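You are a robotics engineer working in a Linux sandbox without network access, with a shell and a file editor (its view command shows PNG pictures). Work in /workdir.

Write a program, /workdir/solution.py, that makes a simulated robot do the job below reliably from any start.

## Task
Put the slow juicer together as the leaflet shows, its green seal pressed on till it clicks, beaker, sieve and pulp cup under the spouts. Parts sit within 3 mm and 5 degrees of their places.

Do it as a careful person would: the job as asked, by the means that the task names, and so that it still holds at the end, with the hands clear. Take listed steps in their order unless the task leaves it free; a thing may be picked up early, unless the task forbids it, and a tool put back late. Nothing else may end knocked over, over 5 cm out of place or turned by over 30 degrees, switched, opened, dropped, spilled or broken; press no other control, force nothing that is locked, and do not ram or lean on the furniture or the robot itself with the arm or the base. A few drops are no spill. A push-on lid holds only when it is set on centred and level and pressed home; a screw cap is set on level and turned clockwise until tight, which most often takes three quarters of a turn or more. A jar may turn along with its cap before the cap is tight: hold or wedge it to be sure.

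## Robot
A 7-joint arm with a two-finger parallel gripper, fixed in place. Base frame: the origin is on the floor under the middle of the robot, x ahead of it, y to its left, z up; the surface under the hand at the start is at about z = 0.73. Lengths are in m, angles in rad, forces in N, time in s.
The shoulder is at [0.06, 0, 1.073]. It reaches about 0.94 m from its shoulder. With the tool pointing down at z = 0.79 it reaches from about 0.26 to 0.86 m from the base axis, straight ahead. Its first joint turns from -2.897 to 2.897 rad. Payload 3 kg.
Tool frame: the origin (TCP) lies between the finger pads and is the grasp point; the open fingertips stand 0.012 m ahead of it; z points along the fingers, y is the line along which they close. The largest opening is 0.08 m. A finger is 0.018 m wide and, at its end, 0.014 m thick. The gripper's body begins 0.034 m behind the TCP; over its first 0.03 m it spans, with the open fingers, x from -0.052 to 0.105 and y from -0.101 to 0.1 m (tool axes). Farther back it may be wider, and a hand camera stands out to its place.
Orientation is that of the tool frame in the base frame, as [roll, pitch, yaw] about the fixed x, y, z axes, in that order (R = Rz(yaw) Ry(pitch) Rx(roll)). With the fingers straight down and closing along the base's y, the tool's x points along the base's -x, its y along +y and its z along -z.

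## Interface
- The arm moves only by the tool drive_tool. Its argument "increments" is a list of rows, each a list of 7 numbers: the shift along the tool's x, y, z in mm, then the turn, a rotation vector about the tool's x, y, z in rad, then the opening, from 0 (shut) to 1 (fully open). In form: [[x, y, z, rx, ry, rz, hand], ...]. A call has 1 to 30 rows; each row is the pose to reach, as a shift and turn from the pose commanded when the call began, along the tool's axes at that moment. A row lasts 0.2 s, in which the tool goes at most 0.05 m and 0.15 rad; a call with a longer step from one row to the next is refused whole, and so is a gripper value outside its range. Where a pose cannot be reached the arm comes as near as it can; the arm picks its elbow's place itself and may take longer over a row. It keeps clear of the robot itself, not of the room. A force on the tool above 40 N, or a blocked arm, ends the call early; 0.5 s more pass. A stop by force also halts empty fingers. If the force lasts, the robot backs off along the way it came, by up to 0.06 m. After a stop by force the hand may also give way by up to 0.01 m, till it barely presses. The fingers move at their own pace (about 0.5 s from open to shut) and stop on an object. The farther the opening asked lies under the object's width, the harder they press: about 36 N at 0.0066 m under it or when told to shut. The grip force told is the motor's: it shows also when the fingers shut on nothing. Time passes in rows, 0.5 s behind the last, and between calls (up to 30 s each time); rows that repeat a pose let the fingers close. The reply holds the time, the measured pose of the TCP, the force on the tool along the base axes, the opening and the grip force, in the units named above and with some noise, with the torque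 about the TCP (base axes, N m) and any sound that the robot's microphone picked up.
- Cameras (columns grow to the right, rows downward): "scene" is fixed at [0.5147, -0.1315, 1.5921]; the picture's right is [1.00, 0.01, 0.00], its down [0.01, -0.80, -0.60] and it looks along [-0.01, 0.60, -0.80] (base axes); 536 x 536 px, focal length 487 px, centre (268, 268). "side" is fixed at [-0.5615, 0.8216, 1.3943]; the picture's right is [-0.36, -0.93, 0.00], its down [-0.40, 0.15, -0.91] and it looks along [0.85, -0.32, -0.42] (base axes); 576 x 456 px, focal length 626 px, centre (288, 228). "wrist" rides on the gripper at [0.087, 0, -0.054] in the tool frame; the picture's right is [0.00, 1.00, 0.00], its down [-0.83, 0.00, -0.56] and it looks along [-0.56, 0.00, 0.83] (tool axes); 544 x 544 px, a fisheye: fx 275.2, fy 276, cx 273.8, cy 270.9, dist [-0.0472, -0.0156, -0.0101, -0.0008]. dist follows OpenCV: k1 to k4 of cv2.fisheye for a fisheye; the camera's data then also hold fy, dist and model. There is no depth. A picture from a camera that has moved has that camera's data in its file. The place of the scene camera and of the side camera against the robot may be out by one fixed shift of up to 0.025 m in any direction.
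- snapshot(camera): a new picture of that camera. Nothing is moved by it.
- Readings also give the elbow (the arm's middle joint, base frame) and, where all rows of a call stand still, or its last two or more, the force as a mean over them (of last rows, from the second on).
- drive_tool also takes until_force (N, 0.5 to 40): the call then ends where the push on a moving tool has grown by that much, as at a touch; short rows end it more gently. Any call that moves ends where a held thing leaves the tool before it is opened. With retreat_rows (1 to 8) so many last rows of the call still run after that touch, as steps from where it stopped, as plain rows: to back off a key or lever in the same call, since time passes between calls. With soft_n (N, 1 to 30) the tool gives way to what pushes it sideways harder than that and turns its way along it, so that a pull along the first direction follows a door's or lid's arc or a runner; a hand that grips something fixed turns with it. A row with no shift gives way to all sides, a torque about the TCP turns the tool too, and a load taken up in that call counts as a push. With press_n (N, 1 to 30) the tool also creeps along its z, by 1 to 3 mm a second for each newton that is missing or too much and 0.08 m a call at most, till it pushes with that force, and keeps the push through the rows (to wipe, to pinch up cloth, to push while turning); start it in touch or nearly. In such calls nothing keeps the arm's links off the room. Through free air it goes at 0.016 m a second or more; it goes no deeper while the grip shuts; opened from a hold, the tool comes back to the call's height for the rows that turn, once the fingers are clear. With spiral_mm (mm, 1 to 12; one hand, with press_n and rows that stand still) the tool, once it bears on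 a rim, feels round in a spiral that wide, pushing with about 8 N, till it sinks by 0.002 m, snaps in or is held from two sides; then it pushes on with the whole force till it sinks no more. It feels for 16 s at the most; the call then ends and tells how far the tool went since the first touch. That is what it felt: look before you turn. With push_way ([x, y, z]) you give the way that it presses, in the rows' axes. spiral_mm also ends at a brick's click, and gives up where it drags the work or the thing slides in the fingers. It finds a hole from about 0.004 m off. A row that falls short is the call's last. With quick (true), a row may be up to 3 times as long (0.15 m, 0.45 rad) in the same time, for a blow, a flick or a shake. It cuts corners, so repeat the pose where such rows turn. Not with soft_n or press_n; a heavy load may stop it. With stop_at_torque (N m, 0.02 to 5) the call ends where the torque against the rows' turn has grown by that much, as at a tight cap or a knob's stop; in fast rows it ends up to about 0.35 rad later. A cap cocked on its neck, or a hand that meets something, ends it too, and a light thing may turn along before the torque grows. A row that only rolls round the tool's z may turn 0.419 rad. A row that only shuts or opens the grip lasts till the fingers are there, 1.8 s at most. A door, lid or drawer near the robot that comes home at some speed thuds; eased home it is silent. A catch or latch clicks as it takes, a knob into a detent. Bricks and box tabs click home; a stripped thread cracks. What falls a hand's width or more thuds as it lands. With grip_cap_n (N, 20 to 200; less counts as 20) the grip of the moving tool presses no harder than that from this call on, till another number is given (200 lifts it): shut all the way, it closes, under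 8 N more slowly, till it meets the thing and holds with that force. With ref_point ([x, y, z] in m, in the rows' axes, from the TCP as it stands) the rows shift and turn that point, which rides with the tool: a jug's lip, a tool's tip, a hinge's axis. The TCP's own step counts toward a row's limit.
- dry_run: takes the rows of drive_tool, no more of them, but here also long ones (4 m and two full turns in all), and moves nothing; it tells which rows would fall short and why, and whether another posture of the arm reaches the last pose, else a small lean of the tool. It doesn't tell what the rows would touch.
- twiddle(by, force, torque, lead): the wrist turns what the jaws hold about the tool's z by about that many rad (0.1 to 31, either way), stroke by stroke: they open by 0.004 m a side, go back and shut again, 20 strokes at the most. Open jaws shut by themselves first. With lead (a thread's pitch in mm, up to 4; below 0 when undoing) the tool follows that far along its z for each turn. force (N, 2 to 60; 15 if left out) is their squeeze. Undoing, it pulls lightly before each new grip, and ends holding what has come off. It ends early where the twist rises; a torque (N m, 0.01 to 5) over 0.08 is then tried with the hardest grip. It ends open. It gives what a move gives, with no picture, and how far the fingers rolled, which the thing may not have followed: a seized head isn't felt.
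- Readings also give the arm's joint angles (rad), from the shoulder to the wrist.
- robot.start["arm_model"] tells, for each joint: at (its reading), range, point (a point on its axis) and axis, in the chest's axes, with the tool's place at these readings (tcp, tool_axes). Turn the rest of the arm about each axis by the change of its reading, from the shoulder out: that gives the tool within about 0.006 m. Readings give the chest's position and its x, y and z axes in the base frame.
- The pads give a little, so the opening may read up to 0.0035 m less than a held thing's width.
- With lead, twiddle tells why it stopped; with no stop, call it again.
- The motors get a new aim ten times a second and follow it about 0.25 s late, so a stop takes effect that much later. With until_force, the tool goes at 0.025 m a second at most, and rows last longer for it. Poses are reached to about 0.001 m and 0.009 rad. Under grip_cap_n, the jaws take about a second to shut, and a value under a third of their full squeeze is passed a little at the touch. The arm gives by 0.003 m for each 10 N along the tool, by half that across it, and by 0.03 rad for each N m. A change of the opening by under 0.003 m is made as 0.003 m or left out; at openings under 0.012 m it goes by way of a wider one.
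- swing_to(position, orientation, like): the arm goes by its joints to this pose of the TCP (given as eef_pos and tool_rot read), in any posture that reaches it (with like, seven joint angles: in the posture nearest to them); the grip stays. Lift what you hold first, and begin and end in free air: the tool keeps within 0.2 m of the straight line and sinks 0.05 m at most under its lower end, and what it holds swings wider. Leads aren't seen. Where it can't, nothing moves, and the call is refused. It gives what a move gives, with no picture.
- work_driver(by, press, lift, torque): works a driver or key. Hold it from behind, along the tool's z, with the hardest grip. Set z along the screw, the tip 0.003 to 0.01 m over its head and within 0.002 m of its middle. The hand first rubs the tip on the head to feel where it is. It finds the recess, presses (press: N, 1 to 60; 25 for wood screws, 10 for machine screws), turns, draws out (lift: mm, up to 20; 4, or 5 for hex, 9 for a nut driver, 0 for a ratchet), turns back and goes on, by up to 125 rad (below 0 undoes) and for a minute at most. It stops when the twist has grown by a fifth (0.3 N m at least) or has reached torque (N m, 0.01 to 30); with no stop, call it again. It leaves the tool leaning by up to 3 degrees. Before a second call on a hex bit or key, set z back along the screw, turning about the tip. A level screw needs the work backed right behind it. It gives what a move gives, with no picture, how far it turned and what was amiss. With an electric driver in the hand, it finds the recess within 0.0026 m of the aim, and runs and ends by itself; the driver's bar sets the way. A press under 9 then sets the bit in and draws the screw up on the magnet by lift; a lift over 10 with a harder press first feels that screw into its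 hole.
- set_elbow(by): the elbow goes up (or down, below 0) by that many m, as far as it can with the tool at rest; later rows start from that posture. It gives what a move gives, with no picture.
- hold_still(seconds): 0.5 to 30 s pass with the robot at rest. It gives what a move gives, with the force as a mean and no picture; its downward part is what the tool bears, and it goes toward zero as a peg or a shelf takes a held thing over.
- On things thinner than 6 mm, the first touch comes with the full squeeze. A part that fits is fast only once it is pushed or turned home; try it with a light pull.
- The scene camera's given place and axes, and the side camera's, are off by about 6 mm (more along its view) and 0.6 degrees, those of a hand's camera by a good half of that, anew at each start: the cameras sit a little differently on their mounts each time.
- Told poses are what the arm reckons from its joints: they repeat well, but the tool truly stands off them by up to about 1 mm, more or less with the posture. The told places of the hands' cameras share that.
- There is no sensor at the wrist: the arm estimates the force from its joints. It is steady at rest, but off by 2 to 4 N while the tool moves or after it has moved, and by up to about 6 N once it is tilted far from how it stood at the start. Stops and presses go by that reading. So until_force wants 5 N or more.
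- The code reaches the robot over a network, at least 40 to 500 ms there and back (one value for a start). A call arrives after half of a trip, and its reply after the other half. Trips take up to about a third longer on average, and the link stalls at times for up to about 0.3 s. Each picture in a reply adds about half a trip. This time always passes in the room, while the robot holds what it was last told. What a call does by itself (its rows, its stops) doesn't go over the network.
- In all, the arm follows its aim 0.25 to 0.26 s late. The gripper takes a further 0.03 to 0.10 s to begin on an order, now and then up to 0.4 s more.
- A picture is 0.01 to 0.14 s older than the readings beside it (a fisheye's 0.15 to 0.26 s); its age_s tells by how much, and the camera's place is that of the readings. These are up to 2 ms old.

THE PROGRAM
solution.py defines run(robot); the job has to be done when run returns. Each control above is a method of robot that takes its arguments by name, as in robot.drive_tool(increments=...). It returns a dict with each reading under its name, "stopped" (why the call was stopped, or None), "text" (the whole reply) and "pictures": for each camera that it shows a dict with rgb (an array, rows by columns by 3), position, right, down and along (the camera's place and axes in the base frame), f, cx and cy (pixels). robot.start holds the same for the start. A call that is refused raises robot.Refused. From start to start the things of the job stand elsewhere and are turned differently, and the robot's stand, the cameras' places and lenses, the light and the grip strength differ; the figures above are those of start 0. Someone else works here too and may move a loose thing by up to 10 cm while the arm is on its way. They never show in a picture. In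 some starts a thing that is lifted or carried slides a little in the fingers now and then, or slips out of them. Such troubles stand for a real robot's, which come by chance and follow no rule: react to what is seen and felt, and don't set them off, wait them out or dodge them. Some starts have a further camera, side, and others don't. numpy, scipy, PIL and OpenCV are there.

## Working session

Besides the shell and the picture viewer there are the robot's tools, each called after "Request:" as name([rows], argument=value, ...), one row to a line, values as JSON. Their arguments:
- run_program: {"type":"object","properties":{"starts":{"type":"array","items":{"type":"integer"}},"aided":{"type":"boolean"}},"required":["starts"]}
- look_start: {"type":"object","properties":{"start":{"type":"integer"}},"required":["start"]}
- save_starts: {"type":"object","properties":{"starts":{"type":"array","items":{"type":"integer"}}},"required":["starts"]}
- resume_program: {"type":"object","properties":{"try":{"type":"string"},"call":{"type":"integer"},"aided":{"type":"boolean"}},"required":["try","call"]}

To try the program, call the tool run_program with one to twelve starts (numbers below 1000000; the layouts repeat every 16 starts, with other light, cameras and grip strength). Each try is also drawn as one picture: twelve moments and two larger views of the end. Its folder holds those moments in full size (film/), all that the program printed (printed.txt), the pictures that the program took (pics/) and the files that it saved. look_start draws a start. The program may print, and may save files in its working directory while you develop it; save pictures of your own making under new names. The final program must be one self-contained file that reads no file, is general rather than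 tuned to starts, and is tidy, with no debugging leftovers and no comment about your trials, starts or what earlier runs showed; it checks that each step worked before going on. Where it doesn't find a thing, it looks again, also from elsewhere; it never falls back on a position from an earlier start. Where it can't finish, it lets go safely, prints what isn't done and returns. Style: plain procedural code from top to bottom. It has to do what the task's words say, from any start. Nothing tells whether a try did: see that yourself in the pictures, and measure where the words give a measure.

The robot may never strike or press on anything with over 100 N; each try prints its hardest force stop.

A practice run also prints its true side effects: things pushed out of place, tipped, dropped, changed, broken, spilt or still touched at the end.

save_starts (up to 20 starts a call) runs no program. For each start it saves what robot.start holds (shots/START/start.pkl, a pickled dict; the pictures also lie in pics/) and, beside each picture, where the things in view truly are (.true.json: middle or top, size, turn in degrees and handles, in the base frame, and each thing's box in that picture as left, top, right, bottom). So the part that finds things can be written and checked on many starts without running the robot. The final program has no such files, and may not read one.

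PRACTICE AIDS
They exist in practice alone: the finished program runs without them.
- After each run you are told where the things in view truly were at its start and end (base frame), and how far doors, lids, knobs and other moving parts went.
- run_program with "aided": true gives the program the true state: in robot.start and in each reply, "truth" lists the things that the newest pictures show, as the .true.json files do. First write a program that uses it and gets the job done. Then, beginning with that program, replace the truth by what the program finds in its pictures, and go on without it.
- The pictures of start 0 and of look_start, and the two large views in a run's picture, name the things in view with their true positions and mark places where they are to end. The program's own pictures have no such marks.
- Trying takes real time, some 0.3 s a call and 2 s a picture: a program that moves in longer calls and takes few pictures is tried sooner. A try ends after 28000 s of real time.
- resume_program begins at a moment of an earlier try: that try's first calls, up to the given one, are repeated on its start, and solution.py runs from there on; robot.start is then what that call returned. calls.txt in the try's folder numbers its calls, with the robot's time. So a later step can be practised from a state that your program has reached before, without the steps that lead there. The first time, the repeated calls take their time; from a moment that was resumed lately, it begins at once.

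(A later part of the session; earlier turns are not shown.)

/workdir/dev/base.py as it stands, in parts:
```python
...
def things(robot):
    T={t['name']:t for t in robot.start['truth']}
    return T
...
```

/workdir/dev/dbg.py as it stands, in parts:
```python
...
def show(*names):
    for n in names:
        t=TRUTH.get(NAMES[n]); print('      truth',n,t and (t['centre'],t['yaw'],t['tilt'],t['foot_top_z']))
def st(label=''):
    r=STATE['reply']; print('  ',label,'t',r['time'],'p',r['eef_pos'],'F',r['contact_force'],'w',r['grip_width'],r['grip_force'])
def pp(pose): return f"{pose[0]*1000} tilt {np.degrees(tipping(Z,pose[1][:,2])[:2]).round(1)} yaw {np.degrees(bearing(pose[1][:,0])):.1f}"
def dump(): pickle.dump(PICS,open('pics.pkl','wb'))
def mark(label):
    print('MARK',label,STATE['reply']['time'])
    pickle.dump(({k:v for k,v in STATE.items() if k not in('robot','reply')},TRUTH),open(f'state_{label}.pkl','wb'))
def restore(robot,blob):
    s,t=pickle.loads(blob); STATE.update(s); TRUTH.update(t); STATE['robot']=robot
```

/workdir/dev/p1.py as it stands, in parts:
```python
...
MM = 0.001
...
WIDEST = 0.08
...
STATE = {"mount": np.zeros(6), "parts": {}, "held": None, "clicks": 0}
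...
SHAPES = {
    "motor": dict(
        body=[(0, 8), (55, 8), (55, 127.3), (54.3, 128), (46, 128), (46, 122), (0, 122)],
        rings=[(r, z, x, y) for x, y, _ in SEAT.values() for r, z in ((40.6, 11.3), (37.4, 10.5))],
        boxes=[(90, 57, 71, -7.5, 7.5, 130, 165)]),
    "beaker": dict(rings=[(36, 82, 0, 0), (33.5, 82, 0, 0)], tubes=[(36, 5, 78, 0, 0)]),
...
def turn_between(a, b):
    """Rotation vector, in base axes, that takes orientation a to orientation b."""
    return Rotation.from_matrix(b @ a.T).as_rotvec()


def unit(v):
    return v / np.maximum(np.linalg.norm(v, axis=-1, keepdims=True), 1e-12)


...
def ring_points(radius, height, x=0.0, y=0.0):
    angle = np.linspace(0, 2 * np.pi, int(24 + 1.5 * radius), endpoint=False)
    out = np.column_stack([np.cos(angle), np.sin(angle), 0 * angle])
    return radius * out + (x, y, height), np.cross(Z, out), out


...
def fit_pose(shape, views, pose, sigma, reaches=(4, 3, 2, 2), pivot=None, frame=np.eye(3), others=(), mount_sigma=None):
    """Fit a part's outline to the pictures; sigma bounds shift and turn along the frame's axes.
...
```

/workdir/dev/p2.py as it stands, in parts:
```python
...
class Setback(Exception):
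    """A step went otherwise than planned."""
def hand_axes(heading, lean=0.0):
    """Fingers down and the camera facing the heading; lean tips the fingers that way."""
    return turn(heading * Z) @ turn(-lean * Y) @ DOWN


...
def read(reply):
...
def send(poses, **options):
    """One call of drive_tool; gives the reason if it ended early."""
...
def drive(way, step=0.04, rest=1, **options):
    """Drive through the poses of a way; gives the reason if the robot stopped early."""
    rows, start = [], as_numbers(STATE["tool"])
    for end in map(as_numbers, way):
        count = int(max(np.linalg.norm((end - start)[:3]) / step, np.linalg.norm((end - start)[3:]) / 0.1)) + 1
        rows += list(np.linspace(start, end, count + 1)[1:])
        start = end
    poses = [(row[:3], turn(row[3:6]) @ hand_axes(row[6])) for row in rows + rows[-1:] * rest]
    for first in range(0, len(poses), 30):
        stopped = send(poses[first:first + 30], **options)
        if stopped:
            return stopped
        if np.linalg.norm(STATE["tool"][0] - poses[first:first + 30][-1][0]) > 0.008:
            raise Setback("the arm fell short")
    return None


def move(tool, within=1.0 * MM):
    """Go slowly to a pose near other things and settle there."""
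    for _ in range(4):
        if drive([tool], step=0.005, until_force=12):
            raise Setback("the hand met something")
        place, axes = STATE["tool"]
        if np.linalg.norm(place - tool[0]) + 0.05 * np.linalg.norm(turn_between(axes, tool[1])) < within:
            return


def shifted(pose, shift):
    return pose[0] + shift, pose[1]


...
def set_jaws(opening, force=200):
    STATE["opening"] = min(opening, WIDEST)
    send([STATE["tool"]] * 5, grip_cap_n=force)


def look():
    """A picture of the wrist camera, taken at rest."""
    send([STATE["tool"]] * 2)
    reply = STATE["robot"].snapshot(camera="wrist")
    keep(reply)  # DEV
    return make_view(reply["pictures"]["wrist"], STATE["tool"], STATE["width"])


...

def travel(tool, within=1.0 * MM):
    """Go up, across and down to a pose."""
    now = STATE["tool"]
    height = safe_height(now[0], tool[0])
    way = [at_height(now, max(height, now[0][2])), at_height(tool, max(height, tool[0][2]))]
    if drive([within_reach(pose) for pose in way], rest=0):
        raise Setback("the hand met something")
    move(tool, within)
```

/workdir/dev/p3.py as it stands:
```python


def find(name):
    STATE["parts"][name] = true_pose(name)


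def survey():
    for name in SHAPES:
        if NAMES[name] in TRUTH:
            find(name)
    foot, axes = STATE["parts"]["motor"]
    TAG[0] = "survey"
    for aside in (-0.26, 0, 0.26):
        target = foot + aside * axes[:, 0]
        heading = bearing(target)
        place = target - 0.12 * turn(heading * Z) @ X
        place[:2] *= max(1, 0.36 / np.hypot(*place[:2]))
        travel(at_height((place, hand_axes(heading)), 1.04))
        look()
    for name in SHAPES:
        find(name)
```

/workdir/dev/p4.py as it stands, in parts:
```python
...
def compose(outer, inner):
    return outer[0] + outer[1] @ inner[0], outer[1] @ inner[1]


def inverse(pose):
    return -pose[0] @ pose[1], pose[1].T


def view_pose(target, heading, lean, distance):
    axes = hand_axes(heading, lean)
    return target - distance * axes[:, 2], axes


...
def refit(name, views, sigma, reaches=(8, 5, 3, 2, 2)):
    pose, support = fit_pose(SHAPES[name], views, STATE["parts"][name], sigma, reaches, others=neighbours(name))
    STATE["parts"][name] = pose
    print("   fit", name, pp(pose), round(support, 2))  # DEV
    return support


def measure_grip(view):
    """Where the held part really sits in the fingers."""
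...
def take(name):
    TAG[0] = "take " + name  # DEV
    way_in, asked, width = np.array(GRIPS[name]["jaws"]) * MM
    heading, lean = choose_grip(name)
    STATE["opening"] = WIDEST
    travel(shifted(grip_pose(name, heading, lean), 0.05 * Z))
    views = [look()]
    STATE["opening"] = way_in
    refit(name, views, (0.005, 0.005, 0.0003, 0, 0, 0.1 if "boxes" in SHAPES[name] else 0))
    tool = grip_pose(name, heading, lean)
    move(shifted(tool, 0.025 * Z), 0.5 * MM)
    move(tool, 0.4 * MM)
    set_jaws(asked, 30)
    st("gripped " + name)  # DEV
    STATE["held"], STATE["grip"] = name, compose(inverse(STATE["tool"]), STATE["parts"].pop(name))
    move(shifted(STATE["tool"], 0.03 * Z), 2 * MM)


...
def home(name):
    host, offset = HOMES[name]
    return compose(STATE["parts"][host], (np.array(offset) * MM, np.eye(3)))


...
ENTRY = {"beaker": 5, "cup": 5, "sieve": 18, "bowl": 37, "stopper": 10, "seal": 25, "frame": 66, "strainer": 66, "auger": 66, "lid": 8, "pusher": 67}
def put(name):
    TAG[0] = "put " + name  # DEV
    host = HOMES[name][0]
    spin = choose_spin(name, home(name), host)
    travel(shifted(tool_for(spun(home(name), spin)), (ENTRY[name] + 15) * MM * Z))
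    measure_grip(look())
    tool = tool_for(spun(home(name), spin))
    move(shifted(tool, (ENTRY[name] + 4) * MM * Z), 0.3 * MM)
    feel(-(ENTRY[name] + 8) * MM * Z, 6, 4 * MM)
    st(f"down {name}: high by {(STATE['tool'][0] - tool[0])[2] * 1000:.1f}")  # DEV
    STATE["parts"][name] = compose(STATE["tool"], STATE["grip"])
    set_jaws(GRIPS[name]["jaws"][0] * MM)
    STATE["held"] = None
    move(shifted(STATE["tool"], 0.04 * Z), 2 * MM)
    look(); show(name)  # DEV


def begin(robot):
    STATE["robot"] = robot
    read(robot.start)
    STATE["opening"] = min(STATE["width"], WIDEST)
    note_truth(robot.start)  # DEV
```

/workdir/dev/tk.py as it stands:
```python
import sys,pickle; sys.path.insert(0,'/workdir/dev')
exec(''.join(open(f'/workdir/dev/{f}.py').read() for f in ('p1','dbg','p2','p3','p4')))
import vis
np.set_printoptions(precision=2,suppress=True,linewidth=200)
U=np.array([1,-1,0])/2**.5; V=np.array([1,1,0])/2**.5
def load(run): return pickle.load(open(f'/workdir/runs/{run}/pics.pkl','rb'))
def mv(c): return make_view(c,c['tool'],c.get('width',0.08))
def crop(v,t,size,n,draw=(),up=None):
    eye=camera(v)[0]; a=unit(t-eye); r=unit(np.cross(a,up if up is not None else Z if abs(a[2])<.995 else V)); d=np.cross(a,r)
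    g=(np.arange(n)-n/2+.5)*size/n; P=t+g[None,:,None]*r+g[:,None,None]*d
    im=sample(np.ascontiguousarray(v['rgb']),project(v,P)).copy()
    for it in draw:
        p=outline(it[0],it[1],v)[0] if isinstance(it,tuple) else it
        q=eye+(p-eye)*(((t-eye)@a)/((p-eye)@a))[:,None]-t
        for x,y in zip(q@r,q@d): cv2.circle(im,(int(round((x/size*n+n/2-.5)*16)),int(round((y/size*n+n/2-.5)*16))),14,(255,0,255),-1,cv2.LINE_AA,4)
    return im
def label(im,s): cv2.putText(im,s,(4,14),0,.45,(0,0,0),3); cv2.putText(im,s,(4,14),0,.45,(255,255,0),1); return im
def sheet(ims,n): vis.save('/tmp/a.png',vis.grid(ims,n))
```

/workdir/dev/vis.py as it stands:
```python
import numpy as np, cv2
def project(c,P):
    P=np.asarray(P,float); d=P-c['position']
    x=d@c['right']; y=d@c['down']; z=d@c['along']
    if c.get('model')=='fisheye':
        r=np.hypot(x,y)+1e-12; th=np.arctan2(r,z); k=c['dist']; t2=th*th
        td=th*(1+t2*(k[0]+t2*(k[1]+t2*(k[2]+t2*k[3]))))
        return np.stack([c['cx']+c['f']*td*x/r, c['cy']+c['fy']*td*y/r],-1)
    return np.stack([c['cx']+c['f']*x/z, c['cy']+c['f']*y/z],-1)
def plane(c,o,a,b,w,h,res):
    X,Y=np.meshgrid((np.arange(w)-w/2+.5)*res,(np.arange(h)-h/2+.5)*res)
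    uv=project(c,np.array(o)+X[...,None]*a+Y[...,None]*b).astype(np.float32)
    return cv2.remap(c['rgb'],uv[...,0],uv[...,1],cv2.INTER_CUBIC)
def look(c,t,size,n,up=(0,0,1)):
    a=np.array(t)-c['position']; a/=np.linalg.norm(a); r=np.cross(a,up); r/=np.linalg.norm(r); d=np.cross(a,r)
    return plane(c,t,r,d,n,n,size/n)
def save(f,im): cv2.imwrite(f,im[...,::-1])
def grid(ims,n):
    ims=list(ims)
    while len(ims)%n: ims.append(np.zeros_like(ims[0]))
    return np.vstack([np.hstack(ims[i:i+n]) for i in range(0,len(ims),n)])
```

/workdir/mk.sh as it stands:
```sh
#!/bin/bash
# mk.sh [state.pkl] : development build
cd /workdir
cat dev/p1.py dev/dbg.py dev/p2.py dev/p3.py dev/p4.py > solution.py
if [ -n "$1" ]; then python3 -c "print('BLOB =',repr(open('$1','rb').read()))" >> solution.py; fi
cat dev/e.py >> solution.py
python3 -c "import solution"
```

View /tmp/a.png

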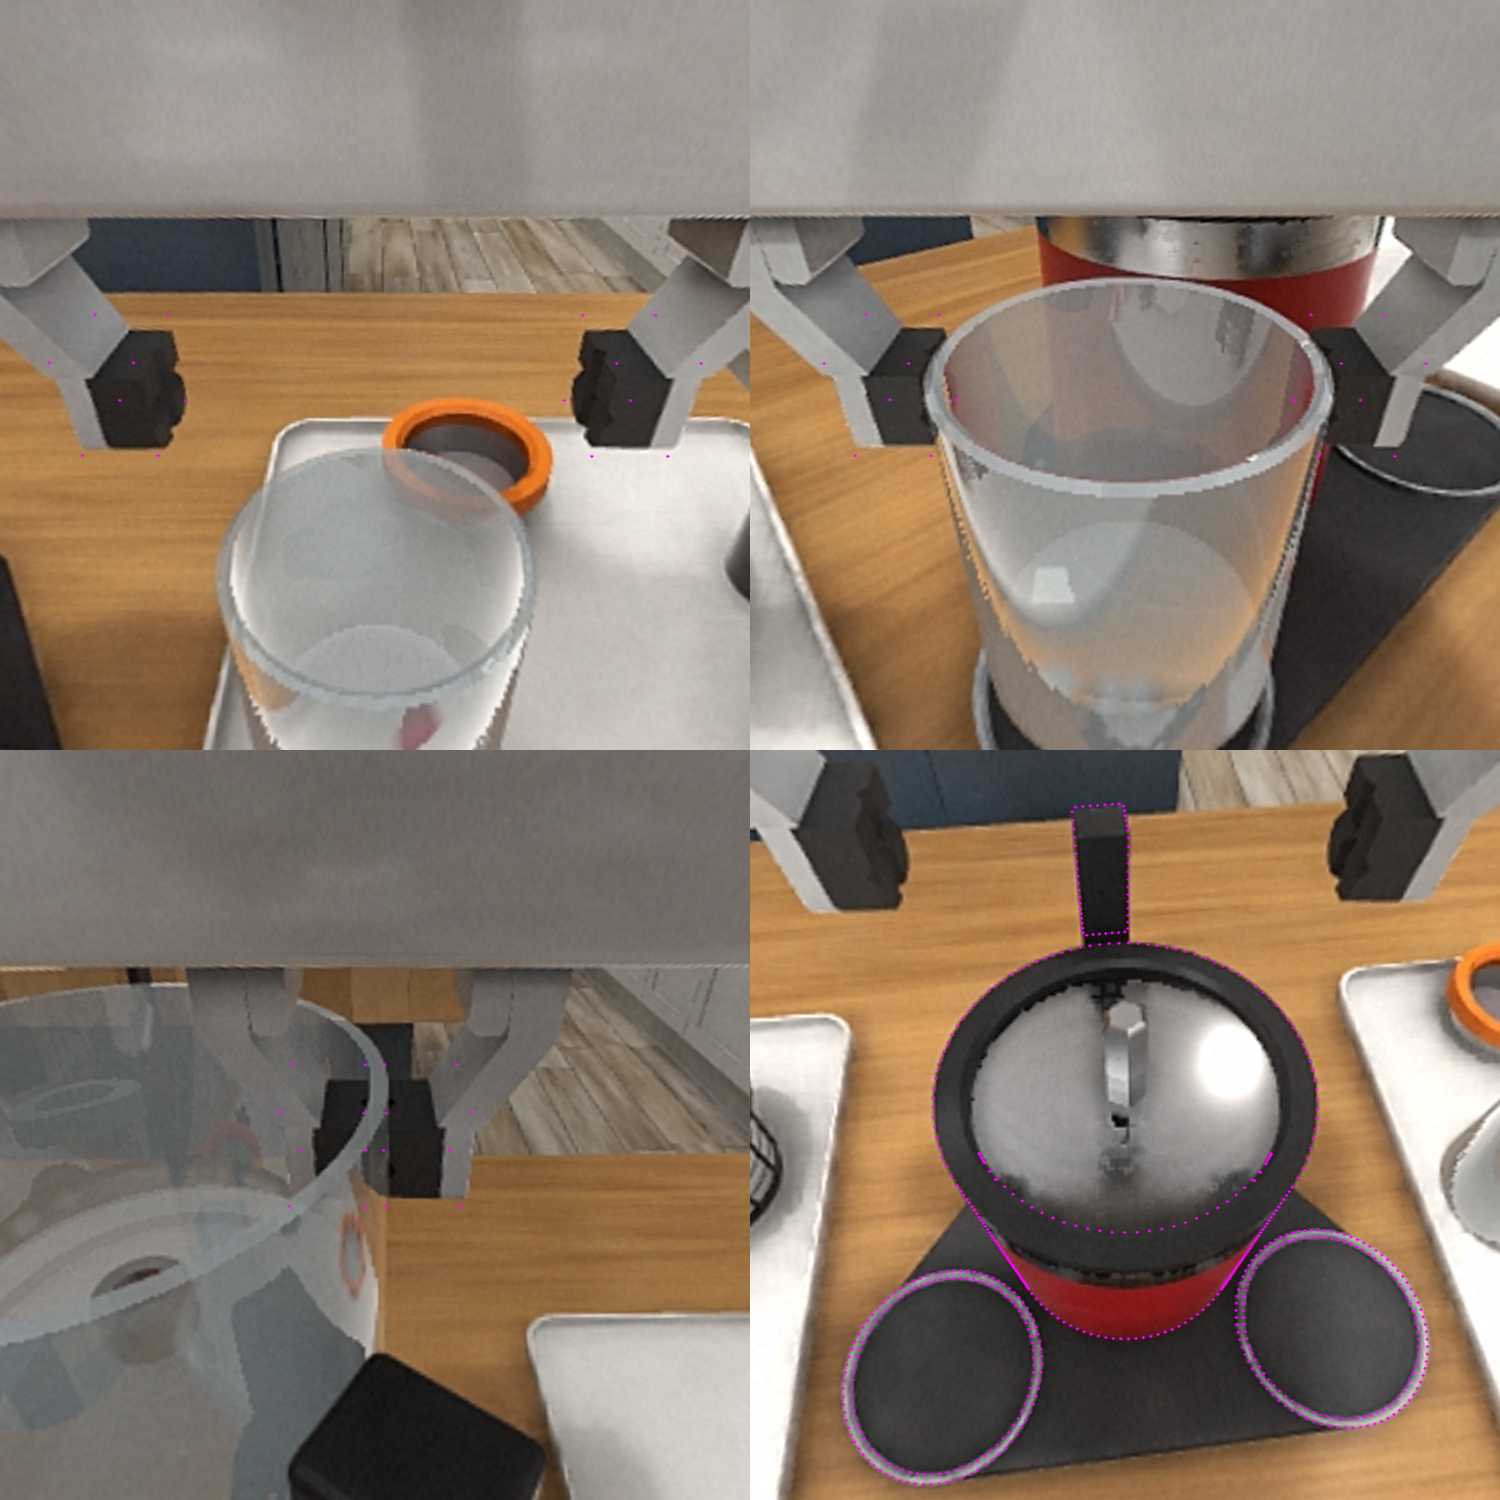

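```bash
cd /workdir; cat > dev/e.py <<'E'


def run(robot):
    try:
        restore(robot,BLOB); begin(robot)
        foot,axes=STATE['parts']['bowl']; TAG[0]='hub'
        STATE['opening']=WIDEST
        views=[]
        for h in (-45,45,135,225):
            travel(view_pose(foot+.022*Z,np.radians(h),0,.085)); views.append(look())
        refit('bowl',views,(.002,.002,.001,.01,.01,.03))
        for v in views: print(pp(fit_pose(SHAPES['bowl'],[v],STATE['parts']['bowl'],(.002,.002,0,0,0,0),(2,2))[0]))
        TAG[0]='socket'
        for h in (0,45,135,180):
            travel(view_pose(home('stopper')[0]+.01*Z,np.radians(h),0,.05)); look()
        TAG[0]='seal'; views=[]
        for h in (135,45):
            travel(view_pose(STATE['parts']['seal'][0],np.radians(h),0,.05 if h==45 else .09)); views.append(look())
        refit('seal',views,(.005,.005,.002,0,0,0)); show('seal')
        for v in views: print(pp(fit_pose(SHAPES['seal'],[v],STATE['parts']['seal'],(.002,.002,0,0,0,0),(2,2))[0]))
        mark('over_seal')
        STATE['opening']=.044
        move((STATE['parts']['seal'][0]+.0185*Z,hand_axes(np.radians(45))),.2*MM); st('around'); look()
        set_jaws(.032); st('gripped'); look()
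        STATE["held"], STATE["grip"] = 'seal', compose(inverse(STATE["tool"]), STATE["parts"].pop('seal')); print(STATE['grip'][0]*1000)
        move(shifted(STATE['tool'],.03*Z)); st('lifted'); look(); show('seal')
        travel((STATE['parts']['bowl'][0]+.095*Z,hand_axes(np.radians(45)))); look(); show('seal'); st('hover')
        mark('hover')
    finally:
        dump()
E
./mk.sh runs/013_start13/state_bowl.pkl; tail -2 runs/013_start13/calls.txt
```

```text
161 260.7 s drive_tool
162 260.8 s snapshot
```

Request:
resume_program(try="013_start13", call=162, aided=true)

```text
start 13: the program crashed; ended at 318 s after 29 calls; force stops 0; side effects: none; picture: runs/014_start13/film.png
truly, at the start (base frame, m): juicer motor middle [0.427, 0.357, 0.812], turned -45.0 degrees; juicer bowl middle [0.147, 0.486, 0.774], turned -45.0 degrees; wiper frame middle [0.207, 0.606, 0.762], turned -45.0 degrees; juicer strainer middle [0.322, 0.54, 0.765], turned -45.0 degrees; auger middle [0.581, 0.021, 0.771], turned -45.0 degrees; chute lid middle [0.5, 0.123, 0.781], turned -45.0 degrees; fruit pusher middle [0.713, 0.153, 0.773], turned -172.0 degrees; spout stopper middle [0.181, 0.346, 0.745], turned 173.0 degrees; juice beaker middle [0.568, 0.224, 0.775], turned -45.0 degrees; pulp cup middle [0.646, 0.093, 0.775], turned -147.0 degrees; froth sieve middle [0.67, 0.27, 0.747], turned 41.0 degrees; green seal middle [0.346, 0.717, 0.734], turned 33.0 degrees; left draining tray middle [0.224, 0.532, 0.736], turned -45.0 degrees; right draining tray middle [0.603, 0.153, 0.736], turned -45.0 degrees; juicer leaflet middle [0.761, 0.651, 1.033], turned -46.0 degrees
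truly, at the end (base frame, m): juicer motor middle [0.428, 0.357, 0.812], turned -45.0 degrees; juicer bowl middle [0.441, 0.368, 0.892], turned -44.0 degrees; wiper frame middle [0.207, 0.606, 0.762], turned -45.0 degrees; juicer strainer middle [0.322, 0.54, 0.765], turned -45.0 degrees; auger middle [0.581, 0.02, 0.771], turned -45.0 degrees; chute lid middle [0.5, 0.123, 0.781], turned -45.0 degrees; fruit pusher middle [0.713, 0.153, 0.773], turned -172.0 degrees; spout stopper middle [0.181, 0.346, 0.745], turned 173.0 degrees; juice beaker middle [0.337, 0.382, 0.779], turned -85.0 degrees; pulp cup middle [0.456, 0.266, 0.779], turned -105.0 degrees; froth sieve middle [0.337, 0.382, 0.817], turned -5.0 degrees; green seal middle [0.346, 0.717, 0.734], turned 33.0 degrees; left draining tray middle [0.224, 0.532, 0.736], turned -45.0 degrees; right draining tray middle [0.603, 0.153, 0.736], turned -45.0 degrees
   fit bowl [437.8332 364.901  851.598 ] tilt [-0.  0.] yaw -43.6 0.6
[437.8173 365.0819 851.598 ] tilt [-0.  0.] yaw -43.6
[437.6753 365.093  851.598 ] tilt [-0.  0.] yaw -43.6
[437.8337 364.6247 851.598 ] tilt [-0.  0.] yaw -43.6
[437.953  364.6904 851.598 ] tilt [-0.  0.] yaw -43.6
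Traceback (most recent call last):
  File "solution.py", line 739, in run
    travel(view_pose(home('stopper')[0]+.01*Z,np.radians(h),0,.05)); look()
    ~~~~~~^^^^^^^^^^^^^^^^^^^^^^^^^^^^^^^^^^^^^^^^^^^^^^^^^^^^^^^^^
  File "solution.py", line 545, in travel
    if drive([within_reach(pose) for pose in way], rest=0):
       ~~~~~^^^^^^^^^^^^^^^^^^^^^^^^^^^^^^^^^^^^^^^^^^^^^^
  File "solution.py", line 413, in drive
    raise Setback("the arm fell short")
<run_path>.Setback: the arm fell short
```

```bash
cd /workdir; python3 - <<'E'
s=open('dev/p2.py').read()
s=s.replace('''            raise Setback("the arm fell short")''','''            print(STATE["reply"]["text"], poses[first:first + 30][-1][0])  # DEV
            raise Setback("the arm fell short")''')
open('dev/p2.py','w').write(s)
E
./mk.sh runs/013_start13/state_bowl.pkl; tail -5 runs/014_start13/calls.txt
```

```text
187 310.9 s drive_tool
188 312.0 s drive_tool
189 313.1 s drive_tool
190 313.3 s snapshot
191 317.5 s drive_tool
```

Request:
resume_program(try="013_start13", call=162, aided=true)

```text
start 13: the program crashed; ended at 312 s after 26 calls; force stops 0; side effects: sj bowl is still touched; picture: runs/015_start13/film.png
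truly, at the start (base frame, m): juicer motor middle [0.427, 0.357, 0.812], turned -45.0 degrees; juicer bowl middle [0.147, 0.486, 0.774], turned -45.0 degrees; wiper frame middle [0.207, 0.606, 0.762], turned -45.0 degrees; juicer strainer middle [0.322, 0.54, 0.765], turned -45.0 degrees; auger middle [0.581, 0.021, 0.771], turned -45.0 degrees; chute lid middle [0.5, 0.123, 0.781], turned -45.0 degrees; fruit pusher middle [0.713, 0.153, 0.773], turned -172.0 degrees; spout stopper middle [0.181, 0.346, 0.745], turned 173.0 degrees; juice beaker middle [0.568, 0.224, 0.775], turned -45.0 degrees; pulp cup middle [0.646, 0.093, 0.775], turned -147.0 degrees; froth sieve middle [0.67, 0.27, 0.747], turned 41.0 degrees; green seal middle [0.346, 0.717, 0.734], turned 33.0 degrees; left draining tray middle [0.224, 0.532, 0.736], turned -45.0 degrees; right draining tray middle [0.603, 0.153, 0.736], turned -45.0 degrees; juicer leaflet middle [0.761, 0.651, 1.033], turned -46.0 degrees
truly, at the end (base frame, m): juicer motor middle [0.427, 0.357, 0.812], turned -45.0 degrees; juicer bowl middle [0.441, 0.368, 0.892], turned -44.0 degrees; wiper frame middle [0.207, 0.606, 0.762], turned -45.0 degrees; juicer strainer middle [0.322, 0.54, 0.765], turned -45.0 degrees; auger middle [0.581, 0.02, 0.771], turned -45.0 degrees; chute lid middle [0.5, 0.123, 0.781], turned -45.0 degrees; fruit pusher middle [0.713, 0.153, 0.773], turned -172.0 degrees; spout stopper middle [0.181, 0.346, 0.745], turned 173.0 degrees; juice beaker middle [0.337, 0.382, 0.779], turned -85.0 degrees; pulp cup middle [0.456, 0.266, 0.779], turned -105.0 degrees; froth sieve middle [0.337, 0.382, 0.817], turned -5.0 degrees; green seal middle [0.346, 0.717, 0.734], turned 33.0 degrees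; left draining tray middle [0.224, 0.532, 0.736], turned -45.0 degrees; right draining tray middle [0.603, 0.153, 0.736], turned -45.0 degrees
   fit bowl [437.9733 364.9588 851.5731] tilt [ 0. -0.] yaw -43.5 0.6
[437.8842 365.1021 851.5731] tilt [ 0. -0.] yaw -43.5
[438.0037 365.0031 851.5731] tilt [ 0. -0.] yaw -43.5
[438.017  364.8021 851.5731] tilt [ 0. -0.] yaw -43.5
[437.9572 364.8742 851.5731] tilt [ 0. -0.] yaw -43.5
      stop 312.4 stopped in row 9: the force on the tool changed by as much as was asked; the commanded pos [0.3593, 0.3775, 0.9392] [1.6, -0.6, 1.0]
Traceback (most recent call last):
  File "solution.py", line 740, in run
    travel(view_pose(home('stopper')[0]+.01*Z,np.radians(h),0,.05)); look()
    ~~~~~~^^^^^^^^^^^^^^^^^^^^^^^^^^^^^^^^^^^^^^^^^^^^^^^^^^^^^^^^^
  File "solution.py", line 548, in travel
    move(tool, within)
    ~~~~^^^^^^^^^^^^^^
  File "solution.py", line 422, in move
    raise Setback("the hand met something")
<run_path>.Setback: the hand met something
```

```bash
cd /workdir; python3 - <<'E'
s=open('dev/p2.py').read()
a=s.index('    for first in range(0, len(poses), 30):'); b=s.index('def move(')
s=s[:a]+'''    for first in range(0, len(poses), 25):
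        batch = poses[first:first + 25]
        stopped = send(batch, **options)
        if stopped:
            return stopped
        if np.linalg.norm(STATE["tool"][0] - batch[-1][0]) > 0.008: print("SHORT", STATE["reply"]["text"], batch[-1][0])  # DEV
        if "out of reach" in STATE["reply"]["text"] and np.linalg.norm(STATE["tool"][0] - batch[-1][0]) > 0.008:
            raise Setback("the arm fell short")
    return None


'''+s[b:]
open('dev/p2.py','w').write(s)
E
sed -i "s/np.radians(h),0,.05)); look()/np.radians(h),0,.07)); look()/" dev/e.py
./mk.sh runs/013_start13/state_bowl.pkl
```

```text
(no output)
```

Request:
resume_program(try="013_start13", call=162, aided=true)

```text
start 13: the program ran to its end; ended at 370 s after 62 calls; force stops 0; side effects: none; picture: runs/016_start13/film.png
truly, at the start (base frame, m): juicer motor middle [0.427, 0.357, 0.812], turned -45.0 degrees; juicer bowl middle [0.147, 0.486, 0.774], turned -45.0 degrees; wiper frame middle [0.207, 0.606, 0.762], turned -45.0 degrees; juicer strainer middle [0.322, 0.54, 0.765], turned -45.0 degrees; auger middle [0.581, 0.021, 0.771], turned -45.0 degrees; chute lid middle [0.5, 0.123, 0.781], turned -45.0 degrees; fruit pusher middle [0.713, 0.153, 0.773], turned -172.0 degrees; spout stopper middle [0.181, 0.346, 0.745], turned 173.0 degrees; juice beaker middle [0.568, 0.224, 0.775], turned -45.0 degrees; pulp cup middle [0.646, 0.093, 0.775], turned -147.0 degrees; froth sieve middle [0.67, 0.27, 0.747], turned 41.0 degrees; green seal middle [0.346, 0.717, 0.734], turned 33.0 degrees; left draining tray middle [0.224, 0.532, 0.736], turned -45.0 degrees; right draining tray middle [0.603, 0.153, 0.736], turned -45.0 degrees; juicer leaflet middle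 [0.761, 0.651, 1.033], turned -46.0 degrees
truly, at the end (base frame, m): juicer motor middle [0.427, 0.357, 0.812], turned -45.0 degrees; juicer bowl middle [0.441, 0.368, 0.892], turned -44.0 degrees; wiper frame middle [0.207, 0.606, 0.762], turned -45.0 degrees; juicer strainer middle [0.322, 0.54, 0.765], turned -45.0 degrees; auger middle [0.581, 0.02, 0.771], turned -45.0 degrees; chute lid middle [0.5, 0.123, 0.781], turned -45.0 degrees; fruit pusher middle [0.713, 0.153, 0.773], turned -172.0 degrees; spout stopper middle [0.181, 0.346, 0.745], turned 173.0 degrees; juice beaker middle [0.337, 0.382, 0.779], turned -85.0 degrees; pulp cup middle [0.456, 0.266, 0.779], turned -105.0 degrees; froth sieve middle [0.337, 0.382, 0.817], turned -5.0 degrees; green seal middle [0.344, 0.718, 0.734], turned 38.0 degrees; right draining tray middle [0.603, 0.153, 0.736], turned -45.0 degrees; left draining tray middle [0.224, 0.532, 0.736], turned -45.0 degrees; juicer leaflet middle [0.761, 0.651, 1.033], turned -46.0 degrees
truly, parts that move: coffee mill drawer slides from 0 (shut) to 70 (open) mm: -0 at the start, -0 to -0 on the way, -0 at the end
   fit bowl [437.9584 364.9483 851.552 ] tilt [ 0. -0.] yaw -43.4 0.6
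[437.9157 365.0636 851.552 ] tilt [ 0. -0.] yaw -43.4
[438.0274 364.9877 851.552 ] tilt [ 0. -0.] yaw -43.4
[437.8991 364.705  851.552 ] tilt [ 0. -0.] yaw -43.4
[438.0251 364.9647 851.552 ] tilt [ 0. -0.] yaw -43.4
   fit seal [345.6875 716.6882 729.9026] tilt [ 0. -0.] yaw 33.0 0.8
      truth seal ([0.346, 0.717, 0.734], 33.0, 0, [0.73, 0.739])
[345.7453 716.5081 729.9026] tilt [0. 0.] yaw 33.0
[345.7163 716.8259 729.9026] tilt [ 0. -0.] yaw 33.0
MARK over_seal 348.0
   around t 353.9 p [0.3463, 0.7171, 0.7484] F [1.0, -0.4, -0.9] w 0.044 0.0
   gripped t 357.2 p [0.3462, 0.7161, 0.7483] F [0.8, -1.4, 0.9] w 0.0322 1.1
[-0.2152  0.9157 18.4934]
   lifted t 361.1 p [0.346, 0.7164, 0.7785] F [2.0, -0.7, -0.6] w 0.0319 0.1
      truth seal ([0.344, 0.718, 0.734], 38.0, 0, [0.73, 0.739])
      truth seal ([0.344, 0.718, 0.734], 38.0, 0, [0.73, 0.739])
   hover t 369.8 p [0.438, 0.3651, 0.9469] F [0.3, -2.8, 0.8] w 0.0319 0.1
MARK hover 369.8
```

```bash
cd /workdir; cat > /tmp/c.py <<'E'
exec(open('/workdir/dev/tk.py').read())
P=load('016_start13'); print([(i,c['name']) for i,c in enumerate(P)])
STATE['mount']=P[-1]['mount']
ims=[]; B=P[-1]['parts']['bowl']
for i in (4,5,6,7): ims.append(crop(mv(P[i]),compose(B,(np.array([-66,-46,30])*MM,np.eye(3)))[0],.07,375,[ring_points(7,34,-66,-46)[0]*MM@B[1].T+B[0]]))
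for i in (0,1,2,3): ims.append(crop(mv(P[i]),B[0]+.022*Z,.05,375,[(SHAPES['bowl'],B)]))
for i in (9,10,11,12): v=mv(P[i]); ims.append(crop(v,v['tool'][0]-.012*Z if i>9 else P[10]['parts']['seal'][0],.07,375,[(SHAPES['seal'],P[10]['parts']['seal'])]))
sheet(ims,4)
E
python3 /tmp/c.py
```

```text
[(0, 'hub'), (1, 'hub'), (2, 'hub'), (3, 'hub'), (4, 'socket'), (5, 'socket'), (6, 'socket'), (7, 'socket'), (8, 'seal'), (9, 'seal'), (10, 'seal'), (11, 'seal'), (12, 'seal'), (13, 'seal')]
```

View /tmp/a.png

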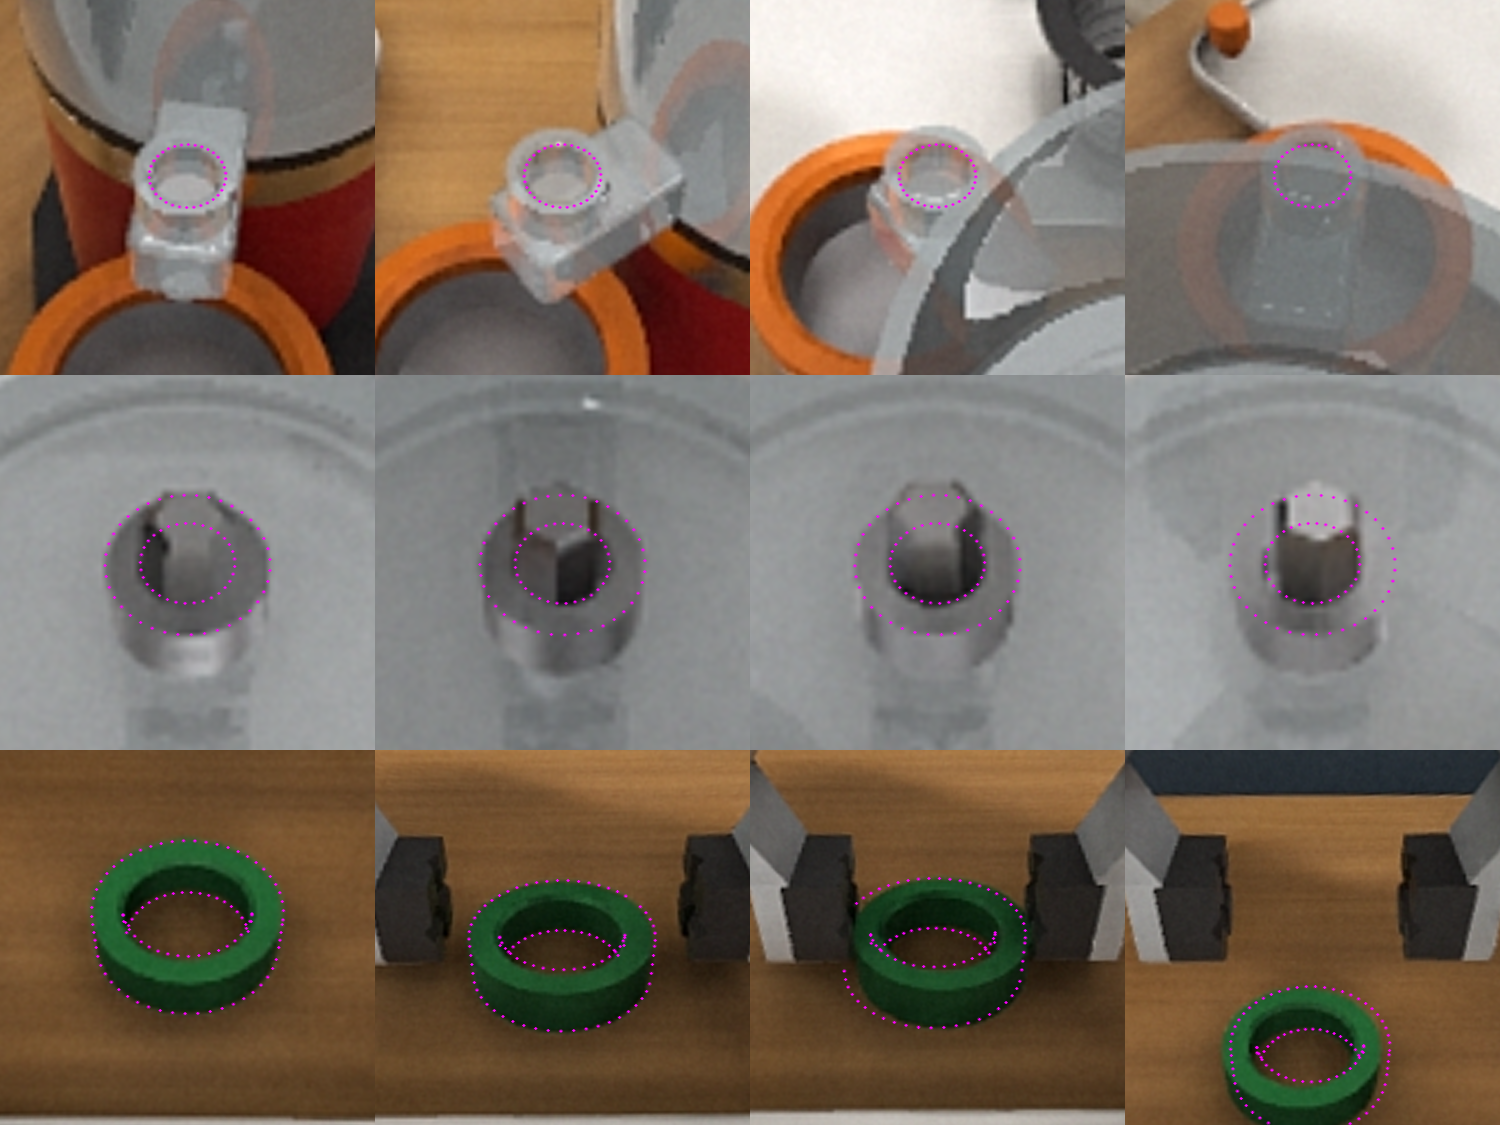

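```bash
cd /workdir; cat > dev/e.py <<'E'


def run(robot):
    r=robot.drive_tool(increments=[[0,0,0,0,0,0,.4]]*5)
    p0=np.array(r['eef_pos']); R0=Rotation.from_euler('xyz',r['tool_rot']).as_matrix(); cmd=np.zeros(3)
    def show(l,r): print(l,cmd,'->',((np.array(r['eef_pos'])-p0)@R0*1000).round(1),(Rotation.from_matrix(R0.T@Rotation.from_euler('xyz',r['tool_rot']).as_matrix()).as_rotvec()*1000).round(0),r['contact_force'])
    for d,kw in [([0,0,0],{}),([.3,0,0],{}),([.3,0,0],{}),([-.3,0,0],{}),([0,.5,0],{}),([0,-1,0],{}),([0,0,20],{}),([0,0,-20],{}),([0,0,20],dict(until_force=12)),([0,0,-20],dict(until_force=12)),([.5,0,0],dict(until_force=12)),([-.5,0,0],dict(until_force=12)),([20,0,0],{}),([-20,0,0],{})]:
        cmd+=d
        show('move %s'%kw,robot.drive_tool(increments=[[*(np.array(d)*k/4).tolist(),0,0,0,.4] for k in (1,2,3,4,4)],**kw))
        for k in range(2): show('     hold',robot.drive_tool(increments=[[0,0,0,0,0,0,.4]]*5))
E
./mk.sh runs/016_start13/state_hover.pkl; tail -2 runs/016_start13/calls.txt; grep -n " 348.0 s" runs/016_start13/calls.txt
```

```text
223 369.8 s drive_tool
224 370.0 s snapshot
207:207 348.0 s drive_tool
```

Request:
resume_program(try="016_start13", call=223, aided=true)

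```text
start 13: the program ran to its end; ended at 443 s after 43 calls; force stops 0; side effects: none; picture: runs/017_start13/film.png
truly, at the start (base frame, m): juicer motor middle [0.427, 0.357, 0.812], turned -45.0 degrees; juicer bowl middle [0.147, 0.486, 0.774], turned -45.0 degrees; wiper frame middle [0.207, 0.606, 0.762], turned -45.0 degrees; juicer strainer middle [0.322, 0.54, 0.765], turned -45.0 degrees; auger middle [0.581, 0.021, 0.771], turned -45.0 degrees; chute lid middle [0.5, 0.123, 0.781], turned -45.0 degrees; fruit pusher middle [0.713, 0.153, 0.773], turned -172.0 degrees; spout stopper middle [0.181, 0.346, 0.745], turned 173.0 degrees; juice beaker middle [0.568, 0.224, 0.775], turned -45.0 degrees; pulp cup middle [0.646, 0.093, 0.775], turned -147.0 degrees; froth sieve middle [0.67, 0.27, 0.747], turned 41.0 degrees; green seal middle [0.346, 0.717, 0.734], turned 33.0 degrees; left draining tray middle [0.224, 0.532, 0.736], turned -45.0 degrees; right draining tray middle [0.603, 0.153, 0.736], turned -45.0 degrees; juicer leaflet middle [0.761, 0.651, 1.033], turned -46.0 degrees
truly, at the end (base frame, m): juicer motor middle [0.427, 0.357, 0.812], turned -45.0 degrees; juicer bowl middle [0.441, 0.368, 0.892], turned -44.0 degrees; wiper frame middle [0.207, 0.606, 0.762], turned -45.0 degrees; juicer strainer middle [0.322, 0.54, 0.765], turned -45.0 degrees; auger middle [0.581, 0.02, 0.771], turned -45.0 degrees; chute lid middle [0.5, 0.123, 0.781], turned -45.0 degrees; fruit pusher middle [0.713, 0.153, 0.773], turned -172.0 degrees; spout stopper middle [0.181, 0.346, 0.745], turned 173.0 degrees; juice beaker middle [0.337, 0.382, 0.779], turned -85.0 degrees; pulp cup middle [0.456, 0.266, 0.779],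 turned -105.0 degrees; froth sieve middle [0.337, 0.382, 0.817], turned -5.0 degrees; green seal middle [0.344, 0.718, 0.734], turned 38.0 degrees; right draining tray middle [0.603, 0.153, 0.736], turned -45.0 degrees; left draining tray middle [0.224, 0.532, 0.736], turned -45.0 degrees; juicer leaflet middle [0.761, 0.651, 1.033], turned -46.0 degrees
truly, parts that move: coffee mill drawer slides from 0 (shut) to 70 (open) mm: -0 at the start, -0 to -0 on the way, -0 at the end
4, -1.0, 0.6]
move {} [0.3 0.  0. ] -> [0.5 0.1 0.1] [0. 0. 0.] [0.5, -0.8, 0.7]
     hold [0.3 0.  0. ] -> [0.5 0.1 0.1] [0. 0. 0.] [0.4, -0.8, 0.6]
     hold [0.3 0.  0. ] -> [0.5 0.1 0.1] [0. 0. 0.] [0.4, -0.8, 0.7]
move {} [0.3 0.5 0. ] -> [0.5 0.1 0.1] [0. 0. 0.] [0.3, -0.6, 0.8]
     hold [0.3 0.5 0. ] -> [0.5 0.1 0.1] [0. 0. 0.] [0.1, -0.4, 0.6]
     hold [0.3 0.5 0. ] -> [0.5 0.1 0.1] [0. 0. 0.] [0.4, -0.7, 0.7]
move {} [ 0.3 -0.5  0. ] -> [0.5 0.1 0.1] [0. 0. 0.] [0.3, -0.6, 0.7]
     hold [ 0.3 -0.5  0. ] -> [0.5 0.1 0.1] [0. 0. 0.] [0.4, -0.6, 0.7]
     hold [ 0.3 -0.5  0. ] -> [0.5 0.1 0.1] [0. 0. 0.] [0.3, -0.7, 0.9]
move {} [ 0.3 -0.5 20. ] -> [ 0.5 -0.6 20. ] [0. 0. 0.] [1.0, -1.7, 1.4]
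     hold [ 0.3 -0.5 20. ] -> [ 0.5 -0.6 19.9] [0. 0. 0.] [1.2, -1.7, 1.5]
     hold [ 0.3 -0.5 20. ] -> [ 0.5 -0.6 19.9] [0. 0. 0.] [1.1, -1.5, 1.7]
move {} [ 0.3 -0.5  0. ] -> [ 0.6 -0.8  0.3] [0. 0. 0.] [1.2, -1.6, -2.8]
     hold [ 0.3 -0.5  0. ] -> [ 0.5 -0.8  0.4] [0. 0. 0.] [1.3, -1.6, -2.8]
     hold [ 0.3 -0.5  0. ] -> [ 0.5 -0.8  0.4] [0. 0. 0.] [1.4, -1.6, -2.6]
move {'until_force': 12} [ 0.3 -0.5 20. ] -> [ 0.4 -0.7 20.3] [0. 0. 0.] [0.8, 0.0, 1.2]
     hold [ 0.3 -0.5 20. ] -> [ 0.4 -0.7 20.1] [0. 0. 0.] [0.8, 0.1, 0.9]
     hold [ 0.3 -0.5 20. ] -> [ 0.4 -0.7 20.1] [0. 0. 0.] [0.9, -0.2, 1.1]
move {'until_force': 12} [ 0.3 -0.5  0. ] -> [ 0.6 -0.6  0. ] [0. 0. 0.] [1.2, -0.6, -3.1]
     hold [ 0.3 -0.5  0. ] -> [ 0.6 -0.6  0.1] [0. 0. 0.] [1.1, -0.6, -3.1]
     hold [ 0.3 -0.5  0. ] -> [ 0.6 -0.6  0.1] [0. 0. 0.] [1.0, -0.6, -3.4]
move {'until_force': 12} [ 0.8 -0.5  0. ] -> [ 0.6 -0.6  0.1] [0. 0. 0.] [1.2, -0.6, -3.2]
     hold [ 0.8 -0.5  0. ] -> [ 0.6 -0.6  0.1] [0. 0. 0.] [1.0, -0.6, -3.1]
     hold [ 0.8 -0.5  0. ] -> [ 0.6 -0.6  0.1] [0. 0. 0.] [1.1, -0.7, -3.0]
move {'until_force': 12} [ 0.3 -0.5  0. ] -> [ 0.6 -0.6  0.1] [0. 0. 0.] [1.2, -0.6, -3.0]
     hold [ 0.3 -0.5  0. ] -> [ 0.6 -0.6  0.1] [0. 0. 0.] [1.1, -0.6, -3.1]
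     hold [ 0.3 -0.5  0. ] -> [ 0.6 -0.6  0.1] [0. 0. 0.] [1.3, -0.5, -3.1]
move {} [20.3 -0.5  0. ] -> [20.4 -0.3 -0.1] [0. 0. 0.] [1.7, 0.2, -2.4]
     hold [20.3 -0.5  0. ] -> [20.4 -0.5  0. ] [0. 0. 0.] [1.6, 0.0, -2.6]
     hold [20.3 -0.5  0. ] -> [20.4 -0.5  0. ] [0. 0. 0.] [1.7, 0.0, -2.7]
move {} [ 0.3 -0.5  0. ] -> [ 0.6 -0.2  0.4] [0. 0. 0.] [0.2, -1.2, 0.2]
     hold [ 0.3 -0.5  0. ] -> [ 0.6 -0.2  0.4] [0. 0. 0.] [0.2, -1.0, 0.5]
     hold [ 0.3 -0.5  0. ] -> [ 0.6 -0.2  0.3] [0. 0. 0.] [0.5, -1.2, 0.2]
```

```bash
cd /workdir; python3 - <<'E'
s=open('dev/p2.py').read()
a=s.index('def move('); b=s.index('def shifted')
s=s[:a]+'''def move(*way):
    """Go slowly through poses near other things."""
    if drive(way, step=0.005, rest=2, until_force=12):
        raise Setback("the hand met something")


def settle(tool, within=0.3 * MM):
    """Reach a pose finely. The joints stick in tiny moves, so each correction backs off and comes in anew."""
    aside = 1.5 * MM * unit(np.cross(Z, tool[0]))
    move(shifted(tool, 4 * MM * Z + aside), tool)
    for _ in range(6):
        place, axes = STATE["tool"]
        if np.linalg.norm((place - tool[0]) * (1, 1, 0.5)) + 0.03 * np.linalg.norm(turn_between(axes, tool[1])) < within:
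            return
        print("      settle", (place - tool[0]) * 1000, turn_between(axes, tool[1]) * 1000)  # DEV
        move(shifted(tool, 4 * MM * Z + aside), tool)


'''+s[b:]
s=s.replace('def travel(tool, within=1.0 * MM):','def travel(tool):').replace('    move(tool, within)\n','    move(tool)\n')
open('dev/p2.py','w').write(s)
s=open('dev/p4.py').read()
s=s.replace('''    move(shifted(tool, 0.025 * Z), 0.5 * MM)
    move(tool, 0.4 * MM)''','''    settle(shifted(tool, 0.025 * Z), 0.5 * MM)
    move(tool)''').replace(', 2 * MM)\n',')\n').replace('move(shifted(tool, (ENTRY[name] + 4) * MM * Z), 0.3 * MM)','settle(shifted(tool, (ENTRY[name] + 4) * MM * Z))')
open('dev/p4.py','w').write(s)
E
cat > dev/e.py <<'E'


def run(robot):
    try:
        restore(robot,BLOB); begin(robot)
        STATE['opening']=.044; TAG[0]='seal'
        settle((STATE['parts']['seal'][0]+.0165*Z,hand_axes(np.radians(45))),.25*MM); st('around'); look()
        set_jaws(.031); st('gripped'); look()
        STATE["held"], STATE["grip"] = 'seal', compose(inverse(STATE["tool"]), STATE["parts"].pop('seal')); print(STATE['grip'][0]*1000)
        move(shifted(STATE['tool'],.03*Z)); st('lifted'); v=look(); show('seal'); measure_grip(v)
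        travel((STATE['parts']['bowl'][0]+.095*Z,hand_axes(np.radians(45)))); v=look(); show('seal'); st('hover'); measure_grip(v)
        move(shifted(STATE['tool'],-.02*Z)); v=look(); st('low'); measure_grip(v)
        mark('hover')
    finally:
        dump()
E
./mk.sh runs/016_start13/state_over_seal.pkl
```

```text
(no output)
```

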